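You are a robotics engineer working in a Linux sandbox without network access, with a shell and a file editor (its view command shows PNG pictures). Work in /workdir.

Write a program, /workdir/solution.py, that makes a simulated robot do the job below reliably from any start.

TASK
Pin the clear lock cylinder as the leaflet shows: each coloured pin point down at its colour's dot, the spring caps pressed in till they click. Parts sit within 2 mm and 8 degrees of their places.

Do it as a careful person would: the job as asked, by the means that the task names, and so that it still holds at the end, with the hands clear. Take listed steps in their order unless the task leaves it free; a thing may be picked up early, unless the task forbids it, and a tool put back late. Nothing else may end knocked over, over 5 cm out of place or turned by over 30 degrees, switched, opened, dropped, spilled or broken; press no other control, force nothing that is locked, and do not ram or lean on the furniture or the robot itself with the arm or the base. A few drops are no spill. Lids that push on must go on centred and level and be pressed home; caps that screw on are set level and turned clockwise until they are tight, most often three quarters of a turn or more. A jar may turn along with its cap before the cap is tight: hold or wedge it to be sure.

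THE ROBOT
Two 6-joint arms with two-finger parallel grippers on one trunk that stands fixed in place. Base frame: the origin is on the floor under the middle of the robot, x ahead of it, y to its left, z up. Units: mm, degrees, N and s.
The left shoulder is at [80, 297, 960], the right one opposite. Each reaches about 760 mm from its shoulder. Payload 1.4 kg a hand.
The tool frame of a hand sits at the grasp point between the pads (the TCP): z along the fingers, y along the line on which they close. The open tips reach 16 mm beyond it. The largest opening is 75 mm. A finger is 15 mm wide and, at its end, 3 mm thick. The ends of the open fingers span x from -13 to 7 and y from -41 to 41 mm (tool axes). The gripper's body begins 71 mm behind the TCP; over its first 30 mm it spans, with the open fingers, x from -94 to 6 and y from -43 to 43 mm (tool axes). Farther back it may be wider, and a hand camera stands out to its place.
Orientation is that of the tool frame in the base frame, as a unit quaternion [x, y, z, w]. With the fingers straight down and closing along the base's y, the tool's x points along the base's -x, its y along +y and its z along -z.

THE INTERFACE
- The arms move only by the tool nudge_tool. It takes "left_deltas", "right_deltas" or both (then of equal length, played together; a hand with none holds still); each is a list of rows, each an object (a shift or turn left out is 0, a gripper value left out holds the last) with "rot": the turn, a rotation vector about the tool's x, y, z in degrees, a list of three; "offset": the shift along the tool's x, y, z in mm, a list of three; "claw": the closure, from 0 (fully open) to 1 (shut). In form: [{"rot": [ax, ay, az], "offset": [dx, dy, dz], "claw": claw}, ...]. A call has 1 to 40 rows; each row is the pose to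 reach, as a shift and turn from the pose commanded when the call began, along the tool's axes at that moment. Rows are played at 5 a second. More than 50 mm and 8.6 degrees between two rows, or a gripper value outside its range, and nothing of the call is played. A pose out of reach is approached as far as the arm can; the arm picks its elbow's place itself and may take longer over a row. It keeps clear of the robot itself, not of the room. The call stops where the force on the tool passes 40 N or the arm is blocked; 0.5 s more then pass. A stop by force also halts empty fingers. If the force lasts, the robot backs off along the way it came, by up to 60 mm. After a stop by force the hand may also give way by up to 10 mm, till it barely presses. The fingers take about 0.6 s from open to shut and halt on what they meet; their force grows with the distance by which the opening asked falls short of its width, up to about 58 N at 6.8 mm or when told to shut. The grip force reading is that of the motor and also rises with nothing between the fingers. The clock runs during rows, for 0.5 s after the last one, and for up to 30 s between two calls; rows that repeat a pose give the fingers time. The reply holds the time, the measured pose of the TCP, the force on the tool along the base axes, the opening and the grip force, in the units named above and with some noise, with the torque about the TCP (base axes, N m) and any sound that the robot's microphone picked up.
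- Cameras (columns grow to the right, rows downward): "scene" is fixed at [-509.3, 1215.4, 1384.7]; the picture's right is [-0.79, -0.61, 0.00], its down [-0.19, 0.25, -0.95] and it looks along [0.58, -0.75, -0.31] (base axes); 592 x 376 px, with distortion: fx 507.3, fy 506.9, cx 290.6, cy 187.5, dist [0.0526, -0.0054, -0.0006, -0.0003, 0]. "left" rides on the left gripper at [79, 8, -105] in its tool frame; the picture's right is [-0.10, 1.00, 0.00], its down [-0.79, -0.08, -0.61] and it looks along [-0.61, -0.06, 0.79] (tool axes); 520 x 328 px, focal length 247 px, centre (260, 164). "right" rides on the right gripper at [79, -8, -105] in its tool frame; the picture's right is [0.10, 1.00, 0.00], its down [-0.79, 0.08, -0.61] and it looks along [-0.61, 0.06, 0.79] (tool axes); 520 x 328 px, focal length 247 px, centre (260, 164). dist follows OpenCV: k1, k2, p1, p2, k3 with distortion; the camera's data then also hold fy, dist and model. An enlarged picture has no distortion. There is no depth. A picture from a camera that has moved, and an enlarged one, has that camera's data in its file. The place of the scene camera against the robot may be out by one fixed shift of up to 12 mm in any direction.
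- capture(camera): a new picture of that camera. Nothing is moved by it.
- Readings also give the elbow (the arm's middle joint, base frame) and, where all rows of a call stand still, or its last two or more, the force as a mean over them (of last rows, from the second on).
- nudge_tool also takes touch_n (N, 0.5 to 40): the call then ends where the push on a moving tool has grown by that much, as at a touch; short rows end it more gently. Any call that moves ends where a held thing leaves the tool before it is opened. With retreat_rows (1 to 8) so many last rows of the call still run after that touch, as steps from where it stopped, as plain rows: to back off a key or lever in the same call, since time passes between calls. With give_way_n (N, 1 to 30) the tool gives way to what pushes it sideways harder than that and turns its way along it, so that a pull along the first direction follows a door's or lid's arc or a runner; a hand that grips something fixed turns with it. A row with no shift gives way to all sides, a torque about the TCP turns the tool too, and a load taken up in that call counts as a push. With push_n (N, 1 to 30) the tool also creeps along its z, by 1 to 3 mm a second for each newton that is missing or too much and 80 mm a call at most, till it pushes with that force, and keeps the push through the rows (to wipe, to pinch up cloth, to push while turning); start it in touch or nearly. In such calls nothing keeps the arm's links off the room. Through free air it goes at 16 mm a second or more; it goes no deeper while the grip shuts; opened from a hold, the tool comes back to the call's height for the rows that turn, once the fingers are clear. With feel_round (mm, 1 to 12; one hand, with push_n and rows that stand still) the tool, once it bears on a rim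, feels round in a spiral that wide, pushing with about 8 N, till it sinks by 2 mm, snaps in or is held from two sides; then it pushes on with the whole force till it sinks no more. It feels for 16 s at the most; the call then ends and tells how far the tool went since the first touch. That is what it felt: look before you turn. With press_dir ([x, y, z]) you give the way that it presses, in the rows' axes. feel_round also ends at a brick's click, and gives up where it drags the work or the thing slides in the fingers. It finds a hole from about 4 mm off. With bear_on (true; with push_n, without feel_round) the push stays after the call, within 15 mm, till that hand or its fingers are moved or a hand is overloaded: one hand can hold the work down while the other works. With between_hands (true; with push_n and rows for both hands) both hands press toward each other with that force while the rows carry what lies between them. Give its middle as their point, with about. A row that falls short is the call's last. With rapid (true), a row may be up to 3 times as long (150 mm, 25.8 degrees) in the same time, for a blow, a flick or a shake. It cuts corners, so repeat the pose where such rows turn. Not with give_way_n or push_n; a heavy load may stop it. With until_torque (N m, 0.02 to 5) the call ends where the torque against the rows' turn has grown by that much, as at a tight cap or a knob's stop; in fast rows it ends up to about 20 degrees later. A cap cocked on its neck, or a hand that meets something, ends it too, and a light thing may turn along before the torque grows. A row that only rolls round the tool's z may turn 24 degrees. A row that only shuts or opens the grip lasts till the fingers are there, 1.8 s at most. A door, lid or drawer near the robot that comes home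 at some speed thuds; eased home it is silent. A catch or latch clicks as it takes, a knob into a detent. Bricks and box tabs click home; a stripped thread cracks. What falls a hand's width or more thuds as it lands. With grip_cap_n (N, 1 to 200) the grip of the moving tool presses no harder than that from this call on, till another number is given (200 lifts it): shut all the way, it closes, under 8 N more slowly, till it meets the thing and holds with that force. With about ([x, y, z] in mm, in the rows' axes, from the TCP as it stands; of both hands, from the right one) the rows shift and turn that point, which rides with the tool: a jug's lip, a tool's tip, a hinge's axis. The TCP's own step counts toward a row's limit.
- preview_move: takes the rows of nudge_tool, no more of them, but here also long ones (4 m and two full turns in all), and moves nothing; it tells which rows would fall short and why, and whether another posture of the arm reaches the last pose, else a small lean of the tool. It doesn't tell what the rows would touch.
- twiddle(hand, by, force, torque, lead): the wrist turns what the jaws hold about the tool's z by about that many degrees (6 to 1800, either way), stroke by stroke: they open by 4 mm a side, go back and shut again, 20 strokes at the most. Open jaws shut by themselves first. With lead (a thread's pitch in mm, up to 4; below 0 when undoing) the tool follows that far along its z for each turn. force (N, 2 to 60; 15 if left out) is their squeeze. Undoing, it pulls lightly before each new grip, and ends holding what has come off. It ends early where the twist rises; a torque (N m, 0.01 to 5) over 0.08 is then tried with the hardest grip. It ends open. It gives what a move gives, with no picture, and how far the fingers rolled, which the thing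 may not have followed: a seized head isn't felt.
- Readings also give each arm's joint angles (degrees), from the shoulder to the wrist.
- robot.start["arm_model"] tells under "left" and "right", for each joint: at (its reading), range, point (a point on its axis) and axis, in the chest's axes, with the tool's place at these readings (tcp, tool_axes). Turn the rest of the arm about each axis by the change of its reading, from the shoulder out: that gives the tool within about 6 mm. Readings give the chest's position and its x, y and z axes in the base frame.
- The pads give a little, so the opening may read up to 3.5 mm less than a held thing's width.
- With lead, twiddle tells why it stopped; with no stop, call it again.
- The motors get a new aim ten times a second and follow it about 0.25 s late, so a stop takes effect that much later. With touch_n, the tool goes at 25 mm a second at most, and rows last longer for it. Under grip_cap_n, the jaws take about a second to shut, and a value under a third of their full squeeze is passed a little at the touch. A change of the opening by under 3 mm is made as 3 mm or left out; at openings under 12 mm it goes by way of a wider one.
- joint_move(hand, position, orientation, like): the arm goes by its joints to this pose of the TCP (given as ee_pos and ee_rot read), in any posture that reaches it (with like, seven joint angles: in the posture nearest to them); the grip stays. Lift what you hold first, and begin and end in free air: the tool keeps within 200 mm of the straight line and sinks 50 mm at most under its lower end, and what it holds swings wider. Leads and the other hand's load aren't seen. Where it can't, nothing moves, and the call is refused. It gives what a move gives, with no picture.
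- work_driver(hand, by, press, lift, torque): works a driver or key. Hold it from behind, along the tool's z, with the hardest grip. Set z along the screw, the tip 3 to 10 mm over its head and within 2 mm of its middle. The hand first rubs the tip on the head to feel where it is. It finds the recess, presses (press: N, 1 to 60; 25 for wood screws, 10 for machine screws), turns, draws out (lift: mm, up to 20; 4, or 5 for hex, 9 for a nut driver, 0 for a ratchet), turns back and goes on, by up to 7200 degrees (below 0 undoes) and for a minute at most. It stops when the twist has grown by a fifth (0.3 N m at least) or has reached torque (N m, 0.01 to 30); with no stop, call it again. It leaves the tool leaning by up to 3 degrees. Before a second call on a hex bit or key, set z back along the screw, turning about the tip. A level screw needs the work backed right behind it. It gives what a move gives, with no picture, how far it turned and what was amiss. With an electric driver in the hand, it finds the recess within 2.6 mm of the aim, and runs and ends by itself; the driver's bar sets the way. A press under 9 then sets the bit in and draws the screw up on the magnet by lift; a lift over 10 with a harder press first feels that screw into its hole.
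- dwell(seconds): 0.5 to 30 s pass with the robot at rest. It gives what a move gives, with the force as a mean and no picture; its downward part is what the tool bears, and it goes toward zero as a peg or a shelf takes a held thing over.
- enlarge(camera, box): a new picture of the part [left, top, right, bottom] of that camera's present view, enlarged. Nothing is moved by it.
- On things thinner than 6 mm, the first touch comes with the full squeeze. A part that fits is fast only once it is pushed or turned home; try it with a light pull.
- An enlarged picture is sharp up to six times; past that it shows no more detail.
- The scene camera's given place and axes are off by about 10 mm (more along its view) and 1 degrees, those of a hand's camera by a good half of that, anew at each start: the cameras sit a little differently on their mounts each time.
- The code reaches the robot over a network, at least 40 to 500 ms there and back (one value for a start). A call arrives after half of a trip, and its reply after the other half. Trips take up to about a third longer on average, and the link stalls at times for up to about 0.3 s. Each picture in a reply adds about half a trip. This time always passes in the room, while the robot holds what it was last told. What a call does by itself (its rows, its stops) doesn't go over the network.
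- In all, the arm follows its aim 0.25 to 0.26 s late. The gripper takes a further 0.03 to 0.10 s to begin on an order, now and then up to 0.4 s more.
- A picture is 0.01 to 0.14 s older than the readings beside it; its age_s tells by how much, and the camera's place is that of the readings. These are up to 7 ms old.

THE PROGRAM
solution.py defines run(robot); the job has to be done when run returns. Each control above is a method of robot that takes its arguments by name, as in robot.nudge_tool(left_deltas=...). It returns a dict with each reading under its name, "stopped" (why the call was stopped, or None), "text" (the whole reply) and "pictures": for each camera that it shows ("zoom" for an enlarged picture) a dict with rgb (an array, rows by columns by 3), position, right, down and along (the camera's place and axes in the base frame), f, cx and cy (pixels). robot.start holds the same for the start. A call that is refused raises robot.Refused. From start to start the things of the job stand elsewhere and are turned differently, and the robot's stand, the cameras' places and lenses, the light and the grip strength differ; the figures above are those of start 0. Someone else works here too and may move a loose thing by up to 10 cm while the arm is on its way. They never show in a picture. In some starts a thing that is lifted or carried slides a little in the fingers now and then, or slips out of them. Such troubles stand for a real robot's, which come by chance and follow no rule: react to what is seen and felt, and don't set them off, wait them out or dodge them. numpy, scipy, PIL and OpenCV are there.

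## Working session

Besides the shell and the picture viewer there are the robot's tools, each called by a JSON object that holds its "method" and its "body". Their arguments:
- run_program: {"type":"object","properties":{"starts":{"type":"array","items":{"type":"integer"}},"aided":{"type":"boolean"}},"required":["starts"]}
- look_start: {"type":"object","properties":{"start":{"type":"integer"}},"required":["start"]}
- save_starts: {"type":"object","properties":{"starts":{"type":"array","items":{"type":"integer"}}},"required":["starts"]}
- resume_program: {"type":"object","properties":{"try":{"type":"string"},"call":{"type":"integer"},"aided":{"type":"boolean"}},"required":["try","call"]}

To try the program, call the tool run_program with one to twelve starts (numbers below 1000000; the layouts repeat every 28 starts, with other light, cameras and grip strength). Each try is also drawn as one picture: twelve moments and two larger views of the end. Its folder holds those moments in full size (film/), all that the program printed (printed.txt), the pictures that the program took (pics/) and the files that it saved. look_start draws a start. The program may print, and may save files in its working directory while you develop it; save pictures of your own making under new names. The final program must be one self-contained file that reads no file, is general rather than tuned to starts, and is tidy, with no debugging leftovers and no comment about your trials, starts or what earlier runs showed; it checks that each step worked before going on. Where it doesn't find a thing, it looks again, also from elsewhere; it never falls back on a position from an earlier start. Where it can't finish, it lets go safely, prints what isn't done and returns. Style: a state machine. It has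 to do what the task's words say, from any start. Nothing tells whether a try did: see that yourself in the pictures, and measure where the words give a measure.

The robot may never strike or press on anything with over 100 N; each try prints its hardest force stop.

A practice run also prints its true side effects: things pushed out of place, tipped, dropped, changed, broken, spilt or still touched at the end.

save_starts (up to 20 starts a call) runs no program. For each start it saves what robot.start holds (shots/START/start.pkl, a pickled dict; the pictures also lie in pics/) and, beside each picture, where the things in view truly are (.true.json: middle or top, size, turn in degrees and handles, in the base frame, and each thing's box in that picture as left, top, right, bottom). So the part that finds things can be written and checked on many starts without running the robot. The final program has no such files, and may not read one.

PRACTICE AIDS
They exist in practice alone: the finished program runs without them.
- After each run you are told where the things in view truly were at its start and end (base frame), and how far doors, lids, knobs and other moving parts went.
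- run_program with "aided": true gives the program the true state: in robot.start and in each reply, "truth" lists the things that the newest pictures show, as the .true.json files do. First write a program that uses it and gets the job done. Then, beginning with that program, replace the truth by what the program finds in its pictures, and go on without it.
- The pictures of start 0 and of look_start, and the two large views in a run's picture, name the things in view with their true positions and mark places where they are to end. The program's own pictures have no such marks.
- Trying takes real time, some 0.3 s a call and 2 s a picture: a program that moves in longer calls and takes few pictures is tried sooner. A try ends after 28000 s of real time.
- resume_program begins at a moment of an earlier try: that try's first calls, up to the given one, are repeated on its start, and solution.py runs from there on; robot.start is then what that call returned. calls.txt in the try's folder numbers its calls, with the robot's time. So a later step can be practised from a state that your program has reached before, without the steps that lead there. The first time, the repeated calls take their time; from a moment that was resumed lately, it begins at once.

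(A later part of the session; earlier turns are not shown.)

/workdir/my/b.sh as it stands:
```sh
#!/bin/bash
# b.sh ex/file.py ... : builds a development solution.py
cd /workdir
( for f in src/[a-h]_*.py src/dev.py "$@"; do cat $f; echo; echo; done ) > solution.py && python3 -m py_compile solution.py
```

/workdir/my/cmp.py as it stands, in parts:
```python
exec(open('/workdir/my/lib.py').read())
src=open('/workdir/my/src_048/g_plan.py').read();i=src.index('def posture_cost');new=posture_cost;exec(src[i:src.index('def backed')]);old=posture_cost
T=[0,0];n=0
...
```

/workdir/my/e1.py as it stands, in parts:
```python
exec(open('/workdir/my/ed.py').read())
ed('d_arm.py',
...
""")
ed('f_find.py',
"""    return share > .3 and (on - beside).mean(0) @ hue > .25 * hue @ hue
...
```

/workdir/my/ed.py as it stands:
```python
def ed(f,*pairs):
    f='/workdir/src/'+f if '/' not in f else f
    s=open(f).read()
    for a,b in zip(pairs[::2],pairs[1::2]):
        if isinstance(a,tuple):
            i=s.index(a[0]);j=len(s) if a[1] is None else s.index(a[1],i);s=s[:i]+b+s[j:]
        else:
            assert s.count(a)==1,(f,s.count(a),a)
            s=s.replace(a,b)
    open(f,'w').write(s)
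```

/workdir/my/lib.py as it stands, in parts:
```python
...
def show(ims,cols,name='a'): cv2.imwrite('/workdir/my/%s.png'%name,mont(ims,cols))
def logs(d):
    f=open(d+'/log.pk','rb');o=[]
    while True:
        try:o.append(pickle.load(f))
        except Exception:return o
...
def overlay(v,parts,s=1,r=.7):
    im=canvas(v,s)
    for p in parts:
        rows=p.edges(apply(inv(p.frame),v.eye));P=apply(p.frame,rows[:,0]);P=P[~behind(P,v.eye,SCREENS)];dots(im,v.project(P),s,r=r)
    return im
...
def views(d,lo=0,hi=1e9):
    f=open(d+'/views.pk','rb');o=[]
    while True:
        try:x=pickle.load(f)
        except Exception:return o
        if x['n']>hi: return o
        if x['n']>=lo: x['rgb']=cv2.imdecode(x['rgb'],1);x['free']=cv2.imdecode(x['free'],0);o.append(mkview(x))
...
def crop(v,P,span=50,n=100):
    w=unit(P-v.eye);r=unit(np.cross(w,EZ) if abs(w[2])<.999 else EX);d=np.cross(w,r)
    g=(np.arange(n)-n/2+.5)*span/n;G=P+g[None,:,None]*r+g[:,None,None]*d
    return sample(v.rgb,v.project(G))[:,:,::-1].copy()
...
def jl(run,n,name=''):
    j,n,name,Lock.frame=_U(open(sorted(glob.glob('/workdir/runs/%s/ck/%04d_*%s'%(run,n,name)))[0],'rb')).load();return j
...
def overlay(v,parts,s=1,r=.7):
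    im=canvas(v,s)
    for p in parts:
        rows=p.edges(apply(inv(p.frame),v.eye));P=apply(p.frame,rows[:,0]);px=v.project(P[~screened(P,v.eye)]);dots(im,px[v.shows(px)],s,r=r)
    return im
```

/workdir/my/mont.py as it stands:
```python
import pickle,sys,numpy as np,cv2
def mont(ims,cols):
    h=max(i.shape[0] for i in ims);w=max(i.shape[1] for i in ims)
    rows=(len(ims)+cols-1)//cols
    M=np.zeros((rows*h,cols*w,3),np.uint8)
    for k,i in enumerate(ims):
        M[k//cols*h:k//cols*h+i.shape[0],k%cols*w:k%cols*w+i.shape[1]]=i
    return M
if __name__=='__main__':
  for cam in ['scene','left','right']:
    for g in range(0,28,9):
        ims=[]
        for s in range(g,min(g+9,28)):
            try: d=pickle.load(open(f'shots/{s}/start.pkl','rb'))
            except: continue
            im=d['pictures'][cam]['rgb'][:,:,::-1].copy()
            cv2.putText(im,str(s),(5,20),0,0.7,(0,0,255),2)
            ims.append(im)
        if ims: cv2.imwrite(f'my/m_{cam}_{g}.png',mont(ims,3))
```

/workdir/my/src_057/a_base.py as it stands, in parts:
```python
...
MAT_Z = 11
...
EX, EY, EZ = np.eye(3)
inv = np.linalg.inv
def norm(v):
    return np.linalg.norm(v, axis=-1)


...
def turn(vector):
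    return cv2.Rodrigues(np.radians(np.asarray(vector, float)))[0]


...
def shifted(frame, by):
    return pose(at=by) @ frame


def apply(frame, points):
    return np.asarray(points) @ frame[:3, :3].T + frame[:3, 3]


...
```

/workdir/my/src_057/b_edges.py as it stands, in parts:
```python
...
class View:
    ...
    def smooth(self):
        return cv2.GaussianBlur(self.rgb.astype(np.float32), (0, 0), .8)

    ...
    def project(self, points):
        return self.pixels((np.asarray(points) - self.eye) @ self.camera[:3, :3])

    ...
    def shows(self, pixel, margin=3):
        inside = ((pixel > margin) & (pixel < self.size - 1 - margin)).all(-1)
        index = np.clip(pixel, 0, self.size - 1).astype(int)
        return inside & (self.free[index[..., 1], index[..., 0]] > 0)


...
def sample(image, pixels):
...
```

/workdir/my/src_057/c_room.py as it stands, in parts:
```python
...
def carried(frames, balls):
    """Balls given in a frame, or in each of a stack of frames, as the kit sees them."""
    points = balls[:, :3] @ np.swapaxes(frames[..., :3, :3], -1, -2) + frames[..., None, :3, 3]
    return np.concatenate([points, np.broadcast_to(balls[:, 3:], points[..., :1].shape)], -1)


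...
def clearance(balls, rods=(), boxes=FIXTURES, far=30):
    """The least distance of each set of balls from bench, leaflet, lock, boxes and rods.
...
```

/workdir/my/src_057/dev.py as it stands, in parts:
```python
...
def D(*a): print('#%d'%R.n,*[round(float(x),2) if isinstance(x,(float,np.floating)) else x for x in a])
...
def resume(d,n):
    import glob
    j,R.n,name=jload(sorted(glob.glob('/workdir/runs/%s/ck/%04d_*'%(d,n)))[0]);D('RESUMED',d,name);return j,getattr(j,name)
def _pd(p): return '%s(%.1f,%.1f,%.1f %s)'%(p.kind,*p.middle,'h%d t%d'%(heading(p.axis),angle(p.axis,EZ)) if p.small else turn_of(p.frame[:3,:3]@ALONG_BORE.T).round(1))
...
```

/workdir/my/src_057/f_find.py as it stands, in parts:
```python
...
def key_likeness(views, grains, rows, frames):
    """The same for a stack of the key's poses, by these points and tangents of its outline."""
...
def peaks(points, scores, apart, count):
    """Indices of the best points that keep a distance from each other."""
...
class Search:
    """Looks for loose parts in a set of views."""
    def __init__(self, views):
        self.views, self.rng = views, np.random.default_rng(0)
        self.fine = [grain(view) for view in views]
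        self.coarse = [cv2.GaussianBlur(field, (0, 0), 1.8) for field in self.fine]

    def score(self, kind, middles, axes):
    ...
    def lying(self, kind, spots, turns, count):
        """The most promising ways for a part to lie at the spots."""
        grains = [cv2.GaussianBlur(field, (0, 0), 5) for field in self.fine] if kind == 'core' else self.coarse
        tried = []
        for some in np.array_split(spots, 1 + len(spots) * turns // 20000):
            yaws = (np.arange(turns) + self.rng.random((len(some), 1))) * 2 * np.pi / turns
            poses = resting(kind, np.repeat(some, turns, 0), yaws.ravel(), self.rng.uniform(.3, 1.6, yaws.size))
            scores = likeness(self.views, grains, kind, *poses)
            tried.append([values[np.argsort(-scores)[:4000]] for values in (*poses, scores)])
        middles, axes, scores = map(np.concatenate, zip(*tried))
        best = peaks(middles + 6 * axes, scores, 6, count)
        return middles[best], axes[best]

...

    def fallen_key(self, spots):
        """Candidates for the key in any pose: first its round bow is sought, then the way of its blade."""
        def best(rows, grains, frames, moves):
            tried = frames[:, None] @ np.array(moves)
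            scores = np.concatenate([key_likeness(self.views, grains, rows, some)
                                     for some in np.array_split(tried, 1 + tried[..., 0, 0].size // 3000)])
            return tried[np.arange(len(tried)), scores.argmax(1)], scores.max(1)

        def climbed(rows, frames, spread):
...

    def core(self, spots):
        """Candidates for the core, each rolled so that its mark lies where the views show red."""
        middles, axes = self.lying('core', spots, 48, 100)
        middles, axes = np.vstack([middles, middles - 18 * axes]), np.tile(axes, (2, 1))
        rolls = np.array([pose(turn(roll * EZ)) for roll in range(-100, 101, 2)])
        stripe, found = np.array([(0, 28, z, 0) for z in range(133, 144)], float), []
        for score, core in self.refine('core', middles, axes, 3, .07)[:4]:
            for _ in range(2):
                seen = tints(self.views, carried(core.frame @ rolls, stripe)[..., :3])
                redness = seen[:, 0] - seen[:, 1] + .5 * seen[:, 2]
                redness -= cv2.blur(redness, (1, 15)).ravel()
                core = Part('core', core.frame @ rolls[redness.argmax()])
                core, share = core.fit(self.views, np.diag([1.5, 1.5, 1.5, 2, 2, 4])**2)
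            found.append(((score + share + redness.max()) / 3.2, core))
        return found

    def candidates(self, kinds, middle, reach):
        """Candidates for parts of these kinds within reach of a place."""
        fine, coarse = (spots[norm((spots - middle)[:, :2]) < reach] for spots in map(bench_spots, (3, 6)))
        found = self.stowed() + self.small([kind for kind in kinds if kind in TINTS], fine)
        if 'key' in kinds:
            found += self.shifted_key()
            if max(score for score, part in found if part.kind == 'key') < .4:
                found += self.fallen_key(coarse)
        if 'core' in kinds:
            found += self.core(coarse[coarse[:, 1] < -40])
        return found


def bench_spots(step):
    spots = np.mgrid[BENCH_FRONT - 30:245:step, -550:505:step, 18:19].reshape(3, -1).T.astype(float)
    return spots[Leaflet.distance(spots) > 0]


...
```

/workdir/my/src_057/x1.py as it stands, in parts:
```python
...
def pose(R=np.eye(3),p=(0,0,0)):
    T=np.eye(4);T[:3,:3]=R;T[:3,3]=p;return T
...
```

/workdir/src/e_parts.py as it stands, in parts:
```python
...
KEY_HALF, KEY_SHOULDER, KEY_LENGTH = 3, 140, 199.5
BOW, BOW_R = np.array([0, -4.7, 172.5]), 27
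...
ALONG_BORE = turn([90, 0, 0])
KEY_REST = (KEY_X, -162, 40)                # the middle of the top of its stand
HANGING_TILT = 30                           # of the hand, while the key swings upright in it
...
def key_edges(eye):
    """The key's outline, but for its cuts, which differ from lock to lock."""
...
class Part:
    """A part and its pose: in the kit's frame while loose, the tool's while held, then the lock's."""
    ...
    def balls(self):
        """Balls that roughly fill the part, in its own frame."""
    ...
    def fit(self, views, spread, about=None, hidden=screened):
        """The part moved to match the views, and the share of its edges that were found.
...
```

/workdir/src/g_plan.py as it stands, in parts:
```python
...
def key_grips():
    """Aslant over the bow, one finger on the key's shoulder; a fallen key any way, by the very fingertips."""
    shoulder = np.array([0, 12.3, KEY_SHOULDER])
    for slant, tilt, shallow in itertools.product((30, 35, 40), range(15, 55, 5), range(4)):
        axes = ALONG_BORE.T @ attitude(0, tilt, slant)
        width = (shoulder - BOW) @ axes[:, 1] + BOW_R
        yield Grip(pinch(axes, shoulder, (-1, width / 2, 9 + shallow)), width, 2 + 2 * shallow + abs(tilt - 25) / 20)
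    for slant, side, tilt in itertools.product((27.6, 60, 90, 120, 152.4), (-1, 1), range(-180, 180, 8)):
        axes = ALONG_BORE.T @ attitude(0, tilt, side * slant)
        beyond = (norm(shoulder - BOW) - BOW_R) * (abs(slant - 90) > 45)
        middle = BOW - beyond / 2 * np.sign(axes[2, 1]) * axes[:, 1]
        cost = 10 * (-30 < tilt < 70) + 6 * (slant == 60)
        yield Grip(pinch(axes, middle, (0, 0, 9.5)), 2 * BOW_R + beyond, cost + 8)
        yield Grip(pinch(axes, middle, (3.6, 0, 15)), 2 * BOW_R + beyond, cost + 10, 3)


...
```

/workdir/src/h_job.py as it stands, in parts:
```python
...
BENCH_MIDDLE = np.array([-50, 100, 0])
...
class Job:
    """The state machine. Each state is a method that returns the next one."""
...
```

```bash
cd /workdir; export OMP_NUM_THREADS=1 OPENBLAS_NUM_THREADS=1; cat > my/kf7.py <<'EOF'
exec(open('/workdir/my/lib.py').read())
j=jl('057_start2025',495,'choose')
V=[v for v in views('/workdir/runs/057_start2025',389,420) if v.size[0]>1000]
print(len(V))
show([crop(v,np.array([-2,-202,32.]),280,400) for v in V],3)
EOF
python3 my/kf7.py
```

```text
6
```

View /workdir/my/a.png

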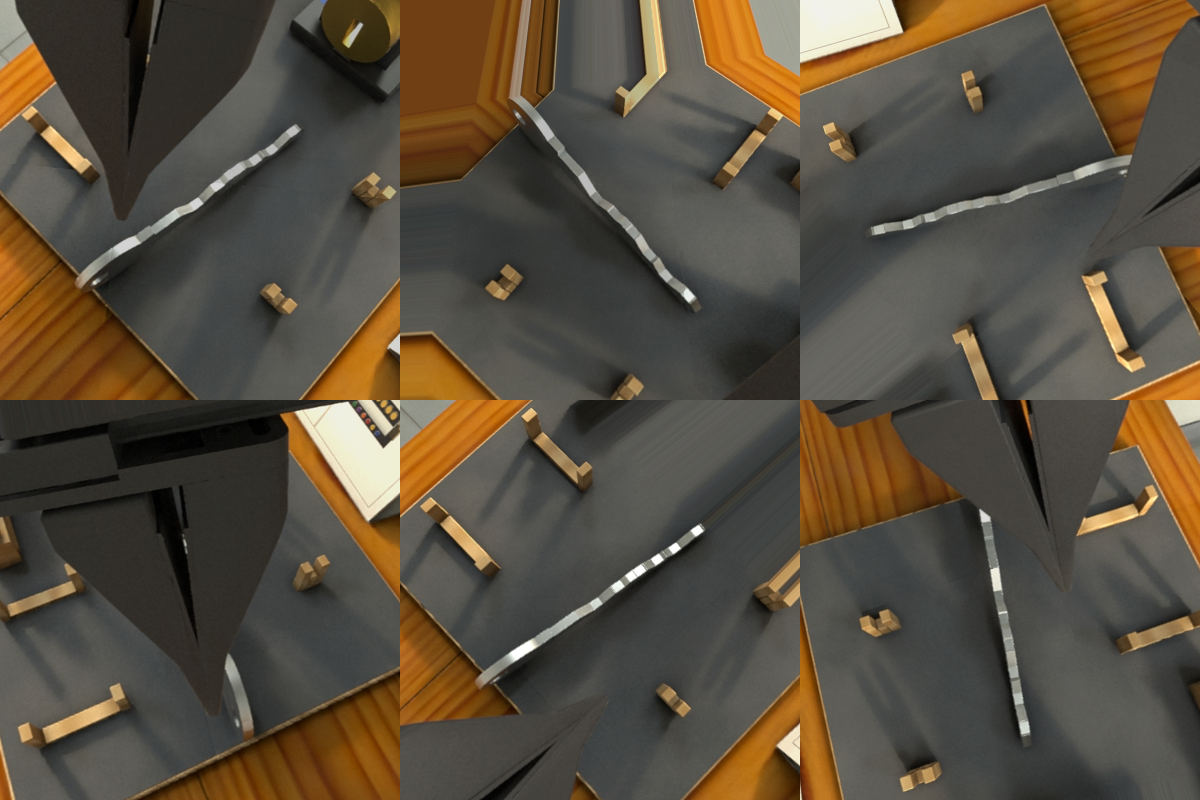

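```bash
cd /workdir; export OMP_NUM_THREADS=1 OPENBLAS_NUM_THREADS=1; cat > /tmp/e.py <<'EOF'
exec(open('/workdir/my/ed.py').read())
ed('f_find.py', ('    def fallen_key(self, spots):','    def core(self, spots):'), '''    def best_keys(self, rows, grains, frames, moves):
        """Each pose of the key after the move that matches best, and the scores."""
        found = []
        for some in np.array_split(frames, 1 + len(frames) * len(moves) // 3000):
            tried = some[:, None] @ np.array(moves)
            scores = key_likeness(self.views, grains, rows, tried)
            found.append((tried[np.arange(len(some)), scores.argmax(1)], scores.max(1)))
        return map(np.concatenate, zip(*found))

    def climbed_keys(self, rows, frames, spread):
        for width in .7**np.arange(7):
            moves = [pose(), *map(twist, self.rng.normal(size=(150, 6)) * spread * width)]
            frames, scores = self.best_keys(rows, self.coarse if width > .4 else self.fine, frames, moves)
        return frames, scores

    def vetted_keys(self, frames, scores):
        """The best of these poses that, fitted edge by edge, have the key rest on something."""
        found = []
        for k in np.argsort(-scores)[:6]:
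            key, share = Part('key', frames[k]).fit(self.views, np.diag([2, 1, 1, 1, 2, 3])**2)
            if abs(clearance(carried(key.frame, key.balls()))) < 5:
                found.append((scores[k] / 2 + .3 * share, key))
        return found

    def fallen_key(self, spots):
        """Candidates for the key lying or leaning: first its round bow is sought, then the way of its blade."""
        rows = (key_edges(1000 * EX)[:, :2] - (BOW, 0 * BOW)) * (0, 1, 1)
        bow = np.unique(rows[np.isclose(norm(rows[:, 0]), BOW_R)], axis=0)[::2]
        leans = [(0, 0, 14), (0, 0, 30), *itertools.product(range(0, 360, 60), (35, 70), [35])]
        frames, scores = self.best_keys(
            bow, self.blurred(3), np.array([pose(at=spot * (1, 1, 0)) for spot in spots]),
            [pose(turn(yaw * EZ) @ turn((lean - 90) * EY), z * EZ) for yaw, lean, z in leans])
        frames, _ = self.climbed_keys(bow, frames[peaks(frames[:, :3, 3], scores, 8, 20)], (5, 2, 2, 20, 12, 12))
        frames, _ = self.best_keys(rows, self.coarse, frames, [pose(turn(spin * EX) @ turn(flip * EZ))
                                                               for spin in range(0, 360, 2) for flip in (0, 180)])
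        frames, scores = self.climbed_keys(rows, frames, (3, 1, 1, 1.5, 4, 8))
        return self.vetted_keys(frames @ pose(at=-BOW), scores)

    def standing_key(self, spots):
        """Candidates for the key standing on edge, by its upper rim."""
        a = np.radians(np.arange(-40, 80, 12))[:, None]
        out, middle = np.cos(a) * EY + np.sin(a) * EZ, pose(at=KEY_LENGTH / 2 * EZ)
        rim = np.array([*zip(BOW + BOW_R * out, np.cross(EX, out)), *[((0, 2, z), EZ) for z in range(10, 140, 10)]])
        rim[:, 0] -= middle[:3, 3]
        yaws = self.rng.uniform(0, 360, len(spots))
        frames, scores = self.best_keys(
            rim, self.blurred(3), np.array([pose(turn(yaw * EZ), (*spot[:2], MAT_Z)) for yaw, spot in zip(yaws, spots)]),
            [pose(turn(yaw * EZ)) @ ON_EDGE for yaw in range(0, 360, 15)])
        rims = np.vstack([rim + (side * EX, 0 * EX) for side in (-KEY_HALF, KEY_HALF)])
        frames, scores = self.climbed_keys(rims, frames[peaks(frames[:, :3, 3], scores, 15, 30)], (2, 2, 12, 1, 2, 1))
        return self.vetted_keys(frames @ inv(middle), scores)

''',
'''        self.coarse = [cv2.GaussianBlur(field, (0, 0), 1.8) for field in self.fine]
''','''        self.coarse = self.blurred(1.8)

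    def blurred(self, width):
        return [cv2.GaussianBlur(field, (0, 0), width) for field in self.fine]
''',
"grains = [cv2.GaussianBlur(field, (0, 0), 5) for field in self.fine] if kind == 'core' else self.coarse","grains = self.blurred(5) if kind == 'core' else self.coarse",
"found += self.fallen_key(coarse)","found += self.fallen_key(coarse) + self.standing_key(coarse)")
ed('e_parts.py','KEY_REST = ','ON_EDGE = pose(turn([85.1, 0, 0]), (0, 0, 25.5))     # the middle of the key, over the mat that it stands on\nKEY_REST = ')
EOF
python3 /tmp/e.py; cat > my/kf7.py <<'EOF'
exec(open('/workdir/my/lib.py').read())
j=jl('057_start2025',495,'choose')
k=Part('key',ON_EDGE@pose(at=-KEY_LENGTH/2*EZ));print(apply(k.frame,[(0,-17.4,6),BOW-BOW_R*EY]))
for lo,hi,reach in ((389,405,136),(389,420,272),(421,495,680),(496,554,680),(577,635,680)):
    V=[v for v in views('/workdir/runs/057_start2025',lo,hi) if v.size[0]>1000]
    S=Search(V);t=time.time();mid=np.array([30,-170,0]) if reach<600 else BENCH_MIDDLE
    sp=bench_spots(6);sp=sp[norm((sp-mid)[:,:2])<reach]
    res=S.standing_key(sp)
    print(len(V),time.time()-t)
    for s,p in sorted(res,key=lambda e:-e[0])[:4]: print('  %.2f'%s,p.middle,p.axis,p.frame[:3,0])
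    if lo==389 and hi==420: show([overlay(v,[max(res,key=lambda e:e[0])[1]],1,1.2) for v in V[:4]],2)
EOF
python3 my/kf7.py
```

```text
[[  0.    91.92   0.16]
 [  0.   -75.19   0.13]]
3 1.2969658374786377
  0.35 [  -1.55 -200.9    36.61] [-0.14 -0.99  0.09] [ 0.99 -0.14 -0.  ]
  0.22 [  36.03 -298.86   30.12] [-1.    0.02  0.08] [-0.01 -0.99  0.11]
  0.22 [  -0.42 -197.96   33.71] [-0.17 -0.98  0.12] [ 0.98 -0.18 -0.05]
  0.21 [  53.62 -299.75   30.58] [-1.    0.02  0.08] [-0.   -0.99  0.17]
6 3.964586019515991
  0.39 [  -1.78 -200.96   35.9 ] [-0.14 -0.98  0.11] [ 0.99 -0.14 -0.  ]
  0.39 [  -1.8  -200.96   35.75] [-0.14 -0.98  0.11] [ 0.99 -0.14 -0.  ]
  0.31 [134.59  28.92  38.58] [-0.01 -1.    0.05] [ 0.97 -0.    0.23]
  0.27 [ -22.77 -344.77   40.93] [0.14 0.99 0.04] [-0.99  0.14  0.03]
14 15.916244745254517
  0.20 [-156.84 -242.22   33.76] [ 0.03 -0.99  0.1 ] [ 0.99  0.01 -0.15]
  0.20 [-157.56 -224.38   32.17] [ 0.04 -0.99  0.13] [ 0.99  0.02 -0.14]
  0.17 [124.86  84.59  28.76] [-0.1   0.99  0.14] [-0.99 -0.09 -0.11]
11 12.933337926864624
  0.24 [-112.58   -4.9    38.16] [0.   1.   0.02] [-0.99 -0.    0.14]
  0.23 [-112.     -4.44   36.8 ] [-0.    1.    0.04] [-1.   -0.    0.03]
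  0.19 [-129.78   98.11   37.65] [0.02 1.   0.08] [-1.    0.02 -0.02]
  0.18 [-129.39   86.72   33.15] [-0.02 -1.    0.07] [ 1.   -0.01  0.07]
11 12.74088716506958
  0.37 [  -1.55 -201.     36.79] [-0.14 -0.99  0.09] [ 0.99 -0.14 -0.  ]
  0.20 [  -3.41 -302.23   38.04] [ 1.   -0.01  0.09] [0.   0.99 0.14]
  0.20 [ -41.42 -302.17   37.29] [ 1.   -0.01  0.06] [-0.    0.99  0.14]
  0.18 [-112.67  -11.03   39.61] [0.   1.   0.07] [-1.   -0.    0.08]
```

```bash
cd /workdir; export OMP_NUM_THREADS=1 OPENBLAS_NUM_THREADS=1; cat > my/kf7.py <<'EOF'
exec(open('/workdir/my/lib.py').read())
j=jl('057_start2025',495,'choose')
def vk(self,frames,scores):
    for k in np.argsort(-scores)[:6]:
        key, share = Part('key', frames[k]).fit(self.views, np.diag([2, 1, 1, 1, 2, 3])**2)
        cloud=apply(key.frame,np.array([(0,2,z) for z in range(10,140,5)]+[BOW+BOW_R*np.array([0,np.cos(a),np.sin(a)]) for a in np.linspace(-.6,1,10)]))
        br=[]
        for v in self.views:
            px=v.project(cloud);m=v.shows(px)
            if m.sum()>10: br.append(int(np.median(sample(v.rgb,px)[m].min(1))))
        print('   %.2f %.2f'%(scores[k],share),key.middle,key.axis,key.frame[:3,0],'%.1f'%clearance(carried(key.frame, key.balls())),br)
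    return []
Search.vetted_keys=vk
for lo,hi,reach in ((389,405,136),(389,420,272),(421,495,680),(496,554,680),(577,635,680)):
    V=[v for v in views('/workdir/runs/057_start2025',lo,hi) if v.size[0]>1000]
    S=Search(V);t=time.time();mid=np.array([30,-170,0]) if reach<600 else BENCH_MIDDLE
    sp=bench_spots(6);sp=sp[norm((sp-mid)[:,:2])<reach]
    res=S.standing_key(sp)
    print(len(V),time.time()-t, [int(v.shows(v.project(np.array([[-2,-200,36.],[-12,-270,60],[10,-120,25]]))).sum()) for v in V])
EOF
python3 my/kf7.py
```

```text
   0.29 0.66 [  -1.55 -200.9    36.61] [-0.14 -0.99  0.09] [ 0.99 -0.14 -0.  ] -0.3 [171, 141, 139]
   0.20 0.39 [  -0.42 -197.96   33.71] [-0.17 -0.98  0.12] [ 0.98 -0.18 -0.05] -3.0 [155, 134, 135]
   0.17 0.46 [  36.03 -298.86   30.12] [-1.    0.02  0.08] [-0.01 -0.99  0.11] -2.6 [5, 15]
   0.15 0.46 [  53.62 -299.75   30.58] [-1.    0.02  0.08] [-0.   -0.99  0.17] 0.2 [6, 16]
   0.15 0.43 [ -21.46 -282.68   31.8 ] [0.26 0.96 0.1 ] [-0.95  0.24  0.18] -2.9 [127, 132, 56]
   0.14 0.29 [  81.08 -299.91   29.02] [0.99 0.04 0.13] [-0.02  0.99 -0.15] -14.9 [7, 17]
3 1.2767865657806396 [3, 3, 3]
   0.38 0.68 [  -1.78 -200.96   35.9 ] [-0.14 -0.98  0.11] [ 0.99 -0.14 -0.  ] -2.2 [169, 141, 140, 164, 137]
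   0.37 0.69 [  -1.8  -200.96   35.75] [-0.14 -0.98  0.11] [ 0.99 -0.14 -0.  ] -2.5 [168, 141, 139, 164, 137]
   0.29 0.40 [ -22.77 -344.77   40.93] [0.14 0.99 0.04] [-0.99  0.14  0.03] 1.0 [25, 15, 135]
   0.18 0.20 [   6.29 -149.07   40.25] [0.17 0.98 0.1 ] [-0.98  0.16  0.06] 3.0 [162, 127, 124, 181, 136]
   0.18 0.53 [ 139.43 -114.77   26.9 ] [-0.04  0.99  0.09] [-0.98 -0.02 -0.2 ] -0.6 [24, 14, 33, 23, 25]
   0.16 0.76 [134.59  28.92  38.58] [-0.01 -1.    0.05] [ 0.97 -0.    0.23] 0.3 [15]
6 3.8641140460968018 [3, 3, 3, 1, 3, 2]
   0.19 0.36 [-185.68  -63.03   36.34] [0.03 1.   0.05] [-1.    0.03  0.04] 8.4 [25, 41, 23, 20, 26, 22, 21, 51]
   0.19 0.27 [124.86  84.59  28.76] [-0.1   0.99  0.14] [-0.99 -0.09 -0.11] -3.0 [78, 66, 84, 89, 82, 95, 93, 110]
   0.18 0.35 [-157.56 -224.38   32.17] [ 0.04 -0.99  0.13] [ 0.99  0.02 -0.14] -1.4 [78, 61, 26, 12, 10, 12, 18, 13, 92]
   0.18 0.38 [-186.52  -85.68   37.55] [0.02 1.   0.06] [-1.    0.02  0.01] 10.4 [23, 33, 29, 25, 31, 29, 26, 48]
   0.18 0.37 [-156.84 -242.22   33.76] [ 0.03 -0.99  0.1 ] [ 0.99  0.01 -0.15] -1.6 [111, 25, 15, 14, 15, 19, 16, 92]
   0.18 0.37 [-188.5  -144.9    32.06] [0.03 1.   0.07] [-1.    0.03  0.01] 5.5 [26, 28, 24, 29, 31, 29, 47]
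14 15.51833701133728 [2, 0, 3, 0, 0, 0, 0, 1, 3, 3, 3, 1, 1, 0]
   0.20 0.47 [-112.58   -4.9    38.16] [0.   1.   0.02] [-0.99 -0.    0.14] -3.0 [72, 66, 74, 68]
   0.19 0.46 [-112.     -4.44   36.8 ] [-0.    1.    0.04] [-1.   -0.    0.03] -3.0 [72, 66, 80, 69]
   0.19 0.27 [-130.99   47.66   37.92] [-0.01 -1.    0.08] [ 1.   -0.    0.06] -3.0 [106, 98, 96, 100]
   0.18 0.32 [-129.78   98.11   37.65] [0.02 1.   0.08] [-1.    0.02 -0.02] -3.0 [104, 78, 95, 106]
   0.18 0.30 [-129.39   86.72   33.15] [-0.02 -1.    0.07] [ 1.   -0.01  0.07] -3.0 [99, 73, 93, 81]
   0.18 0.23 [-108.75  -23.49   37.08] [0.   1.   0.05] [-0.99 -0.    0.12] -3.0 [38, 25, 28, 31]
11 12.000169277191162 [3, 1, 0, 0, 0, 0, 0, 2, 2, 1, 0]
   0.33 0.67 [  -1.55 -201.     36.79] [-0.14 -0.99  0.09] [ 0.99 -0.14 -0.  ] 0.3 [103, 112, 126]
   0.16 0.39 [ -41.42 -302.17   37.29] [ 1.   -0.01  0.06] [-0.    0.99  0.14] -0.8 [26, 66, 16]
   0.15 0.29 [-112.63   -0.98   39.26] [ 0.01 -1.    0.07] [ 1.    0.   -0.08] -3.0 [59, 67, 68, 62]
   0.15 0.36 [-112.67  -11.03   39.61] [0.   1.   0.07] [-1.   -0.    0.08] -3.0 [67, 81, 72, 60]
   0.14 0.43 [  -3.41 -302.23   38.04] [ 1.   -0.01  0.09] [0.   0.99 0.14] 1.9 [25, 57, 14]
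   0.14 0.37 [  13.14 -305.58   32.49] [ 1.   -0.01  0.09] [0.   0.99 0.1 ] -0.0 [23, 0, 14]
11 11.806548118591309 [0, 0, 3, 0, 0, 0, 0, 3, 2, 1, 0]
```

```bash
cd /workdir; export OMP_NUM_THREADS=1 OPENBLAS_NUM_THREADS=1; cat > /tmp/e.py <<'EOF'
exec(open('/workdir/my/ed.py').read())
ed('f_find.py', ('    def standing_key(self, spots):','    def core(self, spots):'), '''    def paleness(self, points):
        """How bright the views show each point in its weakest colour, from 0 to 1."""
        total, count = 0, .5
        for view in self.views:
            pixels = view.project(points)
            seen = view.shows(pixels)
            total, count = total + sample(view.rgb, pixels).min(-1) / 255 * seen, count + seen
        return total / count

    def standing_key(self, spots):
        """Candidates for the key standing on edge, by the pale strip of its upper rim."""
        a = np.radians(np.arange(-40, 80, 12))[:, None]
        out, middle = np.cos(a) * EY + np.sin(a) * EZ, pose(at=KEY_LENGTH / 2 * EZ)
        rim = np.array([*zip(BOW + BOW_R * out, np.cross(EX, out)), *[((0, 2, z), EZ) for z in range(10, 140, 10)]])
        rim[:, 0] -= middle[:3, 3]
        frames = np.array([shifted(ON_EDGE, (x, y, MAT_Z)) for x, y, _ in spots])
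        frames, scores = self.best_keys(
            rim, self.blurred(3), frames[np.argsort(-self.paleness(frames[:, :3, 3]))[:1000]],
            [inv(ON_EDGE) @ pose(turn(yaw * EZ)) @ ON_EDGE for yaw in range(0, 360, 3)])
        scores += self.paleness(carried(frames, np.c_[rim[:, 0], np.zeros(len(rim))])[..., :3]).mean(1)
        rims = np.vstack([rim + (side * EX, 0 * EX) for side in (-KEY_HALF, KEY_HALF)])
        frames, scores = self.climbed_keys(rims, frames[peaks(frames[:, :3, 3], scores, 10, 20)], (2, 2, 12, 1, 2, 1))
        scores += self.paleness(carried(frames, np.c_[rim[:, 0], np.zeros(len(rim))])[..., :3]).mean(1) - .25
        return self.vetted_keys(frames @ inv(middle), scores)

''')
EOF
python3 /tmp/e.py; cat > my/kf7.py <<'EOF'
exec(open('/workdir/my/lib.py').read())
j=jl('057_start2025',495,'choose')
for run,lo,hi,reach in (('057',389,405,136),('057',389,420,272),('057',421,495,680),('057',496,554,680),('057',555,576,255),('057',577,635,680),('057',640,704,680),('057',727,785,680),('057',347,363,136),('051',350,427,680)):
    V=[v for v in views('/workdir/runs/%s_start2025'%run,lo,hi) if v.size[0]>1000]
    S=Search(V);t=time.time();mid=np.array([30,-170,0]) if reach<200 or lo==389 else BENCH_MIDDLE+(reach<600)*280*EY
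    sp=bench_spots(6);sp=sp[norm((sp-mid)[:,:2])<reach]
    res=S.standing_key(sp)
    print(len(V),time.time()-t)
    for s,p in sorted(res,key=lambda e:-e[0])[:3]: print('  %.2f'%s,p.middle,p.axis,p.frame[:3,0])
EOF
python3 my/kf7.py
```

```text
3 1.9689438343048096
  0.46 [  -1.55 -200.9    36.59] [-0.14 -0.99  0.09] [ 0.99 -0.14 -0.  ]
  0.46 [  -1.55 -200.92   36.62] [-0.14 -0.99  0.09] [ 0.99 -0.14 -0.  ]
  0.46 [  -1.75 -200.86   35.72] [-0.14 -0.98  0.11] [ 0.99 -0.14 -0.  ]
6 3.9034879207611084
  0.23 [159.7  -86.05  38.91] [0.   1.   0.08] [-1.    0.01 -0.06]
  0.21 [155.89 -76.17  41.28] [-0.01  1.    0.05] [-1.   -0.01 -0.07]
14 8.302953481674194
11 6.361901044845581
  0.28 [151.23  70.08  35.9 ] [-0.11 -0.99  0.07] [ 0.99 -0.11 -0.04]
4 2.487349033355713
  0.22 [-203.78  432.45   29.24] [0.07 0.99 0.12] [-0.99  0.06  0.09]
11 6.50227165222168
12 6.784701585769653
11 6.3335511684417725
  0.34 [159.88  52.81  37.62] [-0.01  1.    0.07] [-1.   -0.   -0.05]
  0.25 [152.37   8.5   32.11] [0.1  0.99 0.08] [-0.99  0.09  0.05]
3 1.9183001518249512
  0.18 [  37.94 -181.86   32.4 ] [-0.41 -0.91  0.03] [ 0.91 -0.4   0.1 ]
  0.18 [  37.81 -181.97   33.12] [-0.4  -0.92  0.01] [ 0.91 -0.4   0.09]
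15 8.76545000076294
```

```bash
cd /workdir; export OMP_NUM_THREADS=1 OPENBLAS_NUM_THREADS=1; cat > /tmp/e.py <<'EOF'
exec(open('/workdir/my/ed.py').read())
ed('f_find.py', ('    def paleness(self, points):','    def core(self, spots):'), '''    def standing_key(self, spots):
        """Candidates for the key standing on edge, by the pale strip of its upper rim."""
        def paleness(frames, points):
            points, total, count = carried(frames, np.c_[points, points[:, 0]])[..., :3], 0, .7
            for view, image in zip(self.views, strips):
                pixels = view.project(points)
                total, count = total + sample(image, pixels) * view.shows(pixels), count + view.shows(pixels)
            return (total / count).mean(1)

        strips = [np.minimum(cv2.morphologyEx(view.smooth().min(2), cv2.MORPH_TOPHAT, np.ones((25, 25))), 70) / 255
                  for view in self.views]
        a = np.radians(np.arange(-40, 80, 12))[:, None]
        out, middle = np.cos(a) * EY + np.sin(a) * EZ, pose(at=KEY_LENGTH / 2 * EZ)
        rim = np.array([*zip(BOW + BOW_R * out, np.cross(EX, out)), *[((0, 2, z), EZ) for z in range(10, 140, 10)]])
        rim[:, 0] -= middle[:3, 3]
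        frames = np.array([shifted(ON_EDGE, (x, y, MAT_Z)) for x, y, _ in spots])
        frames, scores = self.best_keys(
            rim, self.blurred(3), frames[np.argsort(-paleness(frames, 2 * EY[None]))[:1500]],
            [inv(ON_EDGE) @ pose(turn(yaw * EZ)) @ ON_EDGE for yaw in range(0, 360, 3)])
        frames = frames[peaks(frames[:, :3, 3], scores + 2 * paleness(frames, rim[:, 0]), 10, 20)]
        rims = np.vstack([rim + (side * EX, 0 * EX) for side in (-KEY_HALF, KEY_HALF)])
        frames, scores = self.climbed_keys(rims, frames, (2, 2, 12, 1, 2, 1))
        return self.vetted_keys(frames @ inv(middle), scores + 2 * paleness(frames, rim[:, 0]) - .2)

''')
EOF
python3 /tmp/e.py; python3 my/kf7.py
```

```text
3 2.618626594543457
  0.45 [  -1.55 -200.9    36.59] [-0.14 -0.99  0.09] [ 0.99 -0.14 -0.  ]
  0.45 [  -1.55 -200.87   36.59] [-0.14 -0.99  0.09] [ 0.99 -0.14 -0.  ]
  0.45 [  -1.55 -200.93   36.64] [-0.14 -0.99  0.09] [ 0.99 -0.14 -0.  ]
6 5.066989183425903
  0.52 [  -1.78 -200.95   35.89] [-0.14 -0.98  0.11] [ 0.99 -0.14 -0.  ]
  0.52 [  -1.75 -200.98   36.07] [-0.14 -0.98  0.1 ] [ 0.99 -0.14 -0.  ]
  0.50 [  -1.82 -201.24   35.95] [-0.14 -0.98  0.1 ] [ 0.99 -0.14 -0.01]
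14 11.394653081893921
  0.41 [  -1.52 -201.31   36.43] [-0.14 -0.99  0.09] [ 0.99 -0.14 -0.  ]
  0.41 [  -1.56 -201.32   36.55] [-0.14 -0.99  0.09] [ 0.99 -0.14 -0.  ]
  0.27 [-131.65   23.57   36.18] [-0.   1.   0.1] [-1.    0.   -0.03]
11 9.389770269393921
  0.38 [  -1.51 -201.39   36.55] [-0.14 -0.99  0.09] [ 0.99 -0.14  0.  ]
  0.38 [  -1.5  -201.42   36.51] [-0.14 -0.99  0.09] [ 0.99 -0.14  0.  ]
  0.27 [  -1.49 -201.22   36.45] [-0.14 -0.99  0.09] [ 0.99 -0.14  0.  ]
4 3.4944043159484863
  0.15 [  3.53 341.56  38.08] [-1.    0.01  0.08] [ 0.   -0.99  0.11]
  0.14 [ 52.38 343.61  29.21] [-0.99  0.04  0.09] [-0.03 -0.99  0.13]
  0.14 [ -4.76 340.93  40.57] [1.   0.01 0.08] [-0.    1.   -0.07]
11 9.057201862335205
  0.45 [  -1.55 -200.99   36.77] [-0.14 -0.99  0.09] [ 0.99 -0.14 -0.  ]
  0.45 [  -1.55 -200.99   36.78] [-0.14 -0.99  0.09] [ 0.99 -0.14 -0.  ]
  0.45 [  -1.55 -200.98   36.77] [-0.14 -0.99  0.09] [ 0.99 -0.14 -0.  ]
12 9.163406610488892
  0.37 [  -1.61 -201.27   36.52] [-0.14 -0.99  0.09] [ 0.99 -0.14  0.  ]
  0.27 [  -1.59 -201.28   36.45] [-0.14 -0.99  0.09] [ 0.99 -0.14  0.  ]
  0.18 [-132.7    -5.52   30.94] [-0.01 -1.    0.09] [ 1.   -0.    0.08]
11 9.29276418685913
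  0.39 [  -1.57 -201.3    36.31] [-0.14 -0.99  0.08] [ 0.99 -0.14 -0.  ]
  0.38 [  -1.56 -201.27   36.28] [-0.14 -0.99  0.09] [ 0.99 -0.14  0.  ]
  0.21 [-131.65  -24.83   33.78] [ 0.   -1.    0.05] [1.   0.   0.02]
3 2.7227532863616943
  0.14 [132.41 -58.77  43.8 ] [-0.06  0.99  0.12] [-0.99 -0.04 -0.1 ]
  0.07 [  54.61 -147.15   28.21] [0.35 0.92 0.15] [-0.93  0.37 -0.09]
  0.06 [  54.16 -142.68   35.15] [0.4  0.92 0.01] [-0.91  0.4  -0.1 ]
15 13.098272562026978
  0.27 [-132.52   -3.53   35.66] [-0.    1.    0.04] [-1.   -0.   -0.05]
  0.26 [-133.18   28.57   39.15] [-0.   -1.    0.07] [1.   0.   0.07]
  0.24 [-133.07   37.07   38.01] [-0.   -1.    0.05] [1.   0.   0.07]
```

```bash
cd /workdir; cat > /tmp/e.py <<'EOF'
exec(open('/workdir/my/ed.py').read())
ed('g_plan.py','cost = 10 * (-30 < tilt < 70) + 6 * (slant == 60)','cost = 10 * (-30 < tilt < 70) + 6 * (slant == 60) + 3 * (slant > 45)')
EOF
python3 /tmp/e.py; cat > ex/key2.py <<'EOF'
_ch=Job.choose
def choose(self): return self.finish if 'key' in self.seated or self.setbacks>3 else _ch(self)
choose.__name__='choose';Job.choose=choose
_k=Search.vetted_keys
def _key(self,*a):
    r=_k(self,*a);D('KEYS',' '.join('%.2f %s'%(s,_pd(p)) for s,p in sorted(r,key=lambda e:-e[0])[:3]));return r
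Search.vetted_keys=_key
_g=Job.gauge
def gauge(self):
    r=_g(self);D('BOW in hand',apply(self.arm.held.frame,BOW).round(1));return r
Job.gauge=gauge
@dev
def run(robot):
    j,s=resume('051_start2025',302);j.setbacks=0;j.run(s)
EOF
my/b.sh ex/key2.py
```

```text
(no output)
```

{"method": "resume_program", "body": {"try": "051_start2025", "call": 302}}

```text
start 2025: the program ran to its end; ended at 723 s after 79 calls; force stops 0; side effects: none; picture: runs/058_start2025/film.png
truly, at the start (base frame, mm): cylinder core middle [395.0, -204.0, 780.0], turned -90.0 degrees; giant key middle [582.0, -181.0, 780.0], turned -90.0 degrees; green key pin middle [411.0, 199.0, 763.0], turned 64.0 degrees; driver pin middle [533.0, 346.0, 750.0], turned 56.0 degrees; purple key pin middle [476.0, 163.0, 768.0], turned 41.0 degrees; driver pin middle [498.0, 250.0, 761.0], turned -150.0 degrees; orange key pin middle [472.0, 352.0, 754.0], turned -44.0 degrees; driver pin middle [506.0, 193.0, 761.0], turned 167.0 degrees; red key pin middle [380.0, 387.0, 750.0], turned 137.0 degrees; driver pin middle [563.0, 318.0, 761.0], turned 37.0 degrees; yellow key pin middle [341.0, 260.0, 762.0], turned -176.0 degrees; driver pin middle [583.0, 240.0, 761.0], turned -90.0 degrees; blue key pin middle [468.0, 222.0, 766.0], turned 74.0 degrees; driver pin middle [623.0, 204.0, 761.0], turned 177.0 degrees; spring cap middle [330.0, 122.0, 754.0], turned -178.0 degrees; spring cap middle [343.0, 93.0, 757.0], turned 139.0 degrees
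truly, at the end (base frame, mm): cylinder core middle [495.0, 31.0, 798.0], turned -90.0 degrees; giant key middle [578.0, -127.0, 755.0], turned -160.0 degrees; driver pin middle [533.0, 346.0, 750.0], turned 56.0 degrees; driver pin middle [498.0, 250.0, 761.0], turned -150.0 degrees; orange key pin middle [472.0, 352.0, 754.0], turned -44.0 degrees; red key pin middle [380.0, 387.0, 750.0], turned 137.0 degrees; driver pin middle [563.0, 318.0, 761.0], turned 37.0 degrees; driver pin middle [583.0, 240.0, 761.0], turned -90.0 degrees; driver pin middle [623.0, 204.0, 761.0], turned 177.0 degrees
```

```bash
cd /workdir; grep -v '  loc\|LOOSE' runs/058*/out.txt | cut -c1-170 | head -150
```

```text
#302 RESUMED 051_start2025 survey
#302 == survey t=0
#303     grip pad [  75.8 -245.1   95.1] F [0.0, -0.1, 0.0] gap 0.0
#318 leaflet (array([182.,  24.]), np.float64(-4.0))
#318 KEYS 0.50 key(109.7,-175.2,13.8 [ 11.7 -90.4  12. ])
#318 KEYS 0.07 key(37.8,-295.8,30.0 [-11.2  -4.3 -94. ]) 0.05 key(39.4,-295.7,29.1 [ -4.1   1.2 -96.6])
#318 SELECT {'key': 1} 0.37 key49
#318 == rescue t=601
#318 == choose t=601
#318 PLAN key(109.7,-175.2,13.7 [ 11.6 -90.4  12. ]) right mat None cost 22.86 10 1.1 w 63.68 73.68 z [-0.93 -0.33  0.17] [ 8. 65. 52. 36. -8. 19.]
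#318 == approach t=601
#322   fit 0.8 (0.80 1) key(110.3,-175.6,13.3 [ 12.3 -89.6  12. ]) d [ 0.6 -0.3 -0.4] [ 0.4 -0.5 -0.7]
#322 == grasp t=616
#323     glide pad [ 135.5 -239.6   48.5] miss [ 1.8 -0.7  4.8  0.2 -0.3 -0.1] F [-7.2, -0.4, 0.2] gap 73.2
#325     trim pad [ 134.4 -240.4   48.5] miss [ 2.9  0.1  4.8  0.5 -0.6 -0. ] F [-4.1, 0.5, -0.2] gap 73.2
#326     glide pad [ 132.8 -240.4   21.6] miss [ 4.5  0.2 -4.3  0.1 -1.1  0.2] F [2.1, 0.0, 3.5] gap 73.2
#332     trim pad [ 133.  -241.    19.8] miss [ 4.3  0.8 -2.4 -0.   0.3 -0.5] F [1.2, 0.0, 4.7] gap 73.2
#333     glide pad [ 135.9 -240.6   16.8] miss [ 1.4  0.4 -2.5 -0.2  0.1  0. ] F [-6.4, -0.9, 0.4] gap 73.2
#334     grip pad [ 139.3 -239.8   16.4] F [0.7, -0.6, 2.5] gap 61.8
#335     glide tip [ 83.5 -79.1  56.1] [ 12.3 -89.6  12.1] F [-0.9, -0.4, -1.3] gap 61.8
#335 == carry t=641
#339   fit 0.87 (0.87 1) key(38.5,57.1,2.0 [ 19.1 109.  -27.2]) d [ 1.  -1.   1.1] [0.7 0.5 0.4]
#339 BOW in hand [ 2.4 -4.7 15.8]
#339 == lay_down t=643
#340     glide tip [ 76.1 -86.3  49.2] [  0.2 -90.4  -0.2] F [-0.1, -0.1, -0.3] gap 61.8
#342     trim tip [ 74.6 -87.6  44.9] [  0.1 -90.3  -0.3] F [-2.8, -0.7, -1.4] gap 61.8
#343     glide tip [ 74.6 -88.7  41.7] [ -0.2 -90.   -0.1] F [-2.4, -0.3, 0.0] gap 61.8
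#344     grip pad [  83.8 -257.    48.6] F [-2.4, -0.9, 0.1] gap 73.8
#345     glide pad [  79.7 -258.6   87.2] miss [ 1.8  0.9  4.2  0.1 -0.2  0.1] F [-0.4, 0.3, -1.7] gap 73.8
#345 == choose t=657
#345 PLAN key(75.0,-187.7,43.0 [  0. -90.   0.]) right bore None cost 11.29 8 0.14 w 63.68 73.68 z [-0.97 -0.21 -0.11] [  5.  56.  62.  43.   5. -22.]
#345 == approach t=657
#349   fit 0.93 (0.93 1) key(74.1,-187.3,41.7 [  0.2 -90.8  -0.2]) d [-0.9  0.5 -1.3] [ 0.  -0.2  0.8]
#349 == grasp t=661
#350     glide pad [  75.1 -256.3   38.8] miss [ 2.1  0.9  0.2  0.3 -0.5 -0.1] F [0.2, 0.3, 1.3] gap 73.8
#352     trim pad [  77.  -255.7   39. ] miss [ 0.1  0.3  0.   0.2 -0.1  0.1] F [-3.6, -0.2, 0.1] gap 73.8
#353     grip pad [  79.2 -255.3   39.1] F [0.1, 0.1, 0.9] gap 61.8
#354     glide tip [ 73.3 -87.5  84.6] [  0.4 -91.1  -0.2] F [-0.8, 0.9, -2.0] gap 61.8
#354 == carry t=674
#354 == swing t=674
#357     grip tip [  68.1 -116.1  147.5] [  0.3 -94.4 -49.1] F [1.4, 0.2, -1.5] gap 61.9
#359     grip tip [  68.  -116.3  147.7] [  0.4 -94.3 -49.1] F [0.6, 0.8, -2.1] gap 62.1
#361     grip tip [  68.  -116.2  148. ] [  0.4 -94.4 -49.1] F [1.5, -0.5, -1.2] gap 62.3
#363     grip tip [  67.9 -116.2  148.1] [  0.4 -94.4 -49.1] F [2.0, 0.1, -1.6] gap 62.5
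#365     grip tip [  67.8 -116.3  148.2] [  0.4 -94.4 -49.2] F [1.5, -0.7, -1.6] gap 62.5
#367     grip tip [  67.8 -116.3  148.3] [  0.4 -94.4 -49.2] F [1.6, 0.2, -0.8] gap 62.5
#369     grip tip [  67.5 -116.1  148.6] [  0.4 -94.4 -49.2] F [1.5, -0.7, -1.4] gap 62.5
#372   fit 0.46 (0.18 77) key(0.4,63.6,18.5 [  -9.1 -146.7  -34.1]) d [-14.    1.6 -16.6] [1.4 0.  0.1]
#373     grip tip [ -0.6 -79.9  84.6] [ 1.5 -0.4  0.1] F [1.5, 0.4, -1.5] gap 61.8
#373 == carry t=702
Setback: the key cannot be put in place as it is held
#373 == recover t=702
#373 == carry t=702
Setback: the key cannot be put in place as it is held
#373 == recover t=702
#373 == carry t=702
Setback: the key cannot be put in place as it is held
#373 == recover t=702
#373 == carry t=702
Setback: the key cannot be put in place as it is held
#373 == recover t=702
#373 == carry t=702
Setback: the key cannot be put in place as it is held
#373 == recover t=702
#373 == carry t=702
#377   fit 0.44 (0.11 77) key(4.3,61.5,25.9 [ -11.6 -147.5  -43.5]) d [ 4.  -2.2  7.4] [-7.  -0.7  2.8]
#377 BOW in hand [-12.7  -2.1  -5.5]
Setback: the key cannot be put in place as it is held
#377 == recover t=705
#377 == carry t=705
Setback: the key cannot be put in place as it is held
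#377 == recover t=705
#377 == carry t=705
Setback: the key cannot be put in place as it is held
#377 == recover t=705
#377 == carry t=705
Setback: the key cannot be put in place as it is held
#377 == recover t=705
#377 == carry t=705
Setback: the key cannot be put in place as it is held
#377 == recover t=705
#377 == carry t=705
Setback: the key cannot be put in place as it is held
#377 == recover t=705
#377 == carry t=705
Setback: the key cannot be put in place as it is held
#377 == recover t=705
#377 == carry t=705
Setback: the key cannot be put in place as it is held
#377 == recover t=705
#377 == carry t=705
Setback: the key cannot be put in place as it is held
#377 == recover t=705
#377 == carry t=705
Setback: the key cannot be put in place as it is held
#377 == recover t=705
#377 == carry t=705
Setback: the key cannot be put in place as it is held
#377 == recover t=705
#378     glide tip [ 95.6 -12.5  31.5] [-11.4   0.4 -33.1] F [0.0, -0.2, 0.5] gap 61.8
#379     grip pad [   8.1 -143.9   41.6] F [0.2, 0.7, 0.8] gap 71.8
#380     glide pad [  -1.5 -151.5   64. ] miss [ 0.5 -3.9  1.2  0.   0.3 -0.3] F [1.7, 0.2, -1.0] gap 71.8
#380 == finish t=718
Not done: the key is not in; chamber 1 lacks its key pin; chamber 2 lacks its key pin; chamber 3 lacks its key pin; chamber 4 lacks its key pin; chamber 5 lacks its key p
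calls 381 real 153 cpu 18
```

```bash
cd /workdir; ls runs/058*/ ; python3 - <<'EOF'
import cv2,glob,numpy as np
fs=sorted(glob.glob('/workdir/runs/058*/d_37*'))
cv2.imwrite('/workdir/my/a.png',np.vstack([cv2.imread(f) for f in fs]))
EOF
cat > /tmp/g.py <<'EOF'
exec(open('/workdir/my/lib.py').read())
for run in ('058','057','056','055'):
  L=logs(glob.glob('/workdir/runs/%s_*'%run)[0])
  print(run,[(302+i,k.get('grip_cap_n'),r['right_finger_gap'],r['right_grasp_force']) for i,(n,k,r) in enumerate(L) if 'grip_cap_n' in k and k['grip_cap_n']<100])
EOF
python3 /tmp/g.py
```

```text
calls.txt
ck
d_322_pre_key.jpg
d_339_hand_key.jpg
d_349_pre_key.jpg
d_372_hand_key.jpg
d_377_hand_key.jpg
film
film.png
log.pk
out.txt
pics
printed.txt
solution.py
views.pk
058 [(357, 30, 61.9, 32.6), (359, 15, 62.1, 17.1), (361, 10, 62.3, 11.6), (363, 7, 62.5, 6.0), (365, 5, 62.5, 6.2), (367, 4, 62.5, 6.4), (369, 3, 62.5, 6.2)]
057 [(337, 30, 61.5, 32.7), (339, 15, 61.8, 17.4), (341, 10, 62.0, 11.5), (345, 7, 0.2, 0.0), (379, 30, 61.6, 33.0), (381, 15, 61.8, 17.2), (383, 10, 61.9, 11.8), (385, 7, 34.0, 0.0)]
056 [(337, 3, 54.5, 0.6), (370, 3, 60.5, 0.0), (404, 3, 62.6, 4.6)]
055 [(318, 15, 62.1, 18.3), (321, 10, 62.4, 11.5), (324, 7, 62.6, 6.2), (327, 5, 62.6, 6.4), (330, 4, 62.6, 6.2), (333, 3, 62.6, 6.6), (336, 2, 62.9, 5.0), (339, 1, 62.7, 4.2)]
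```

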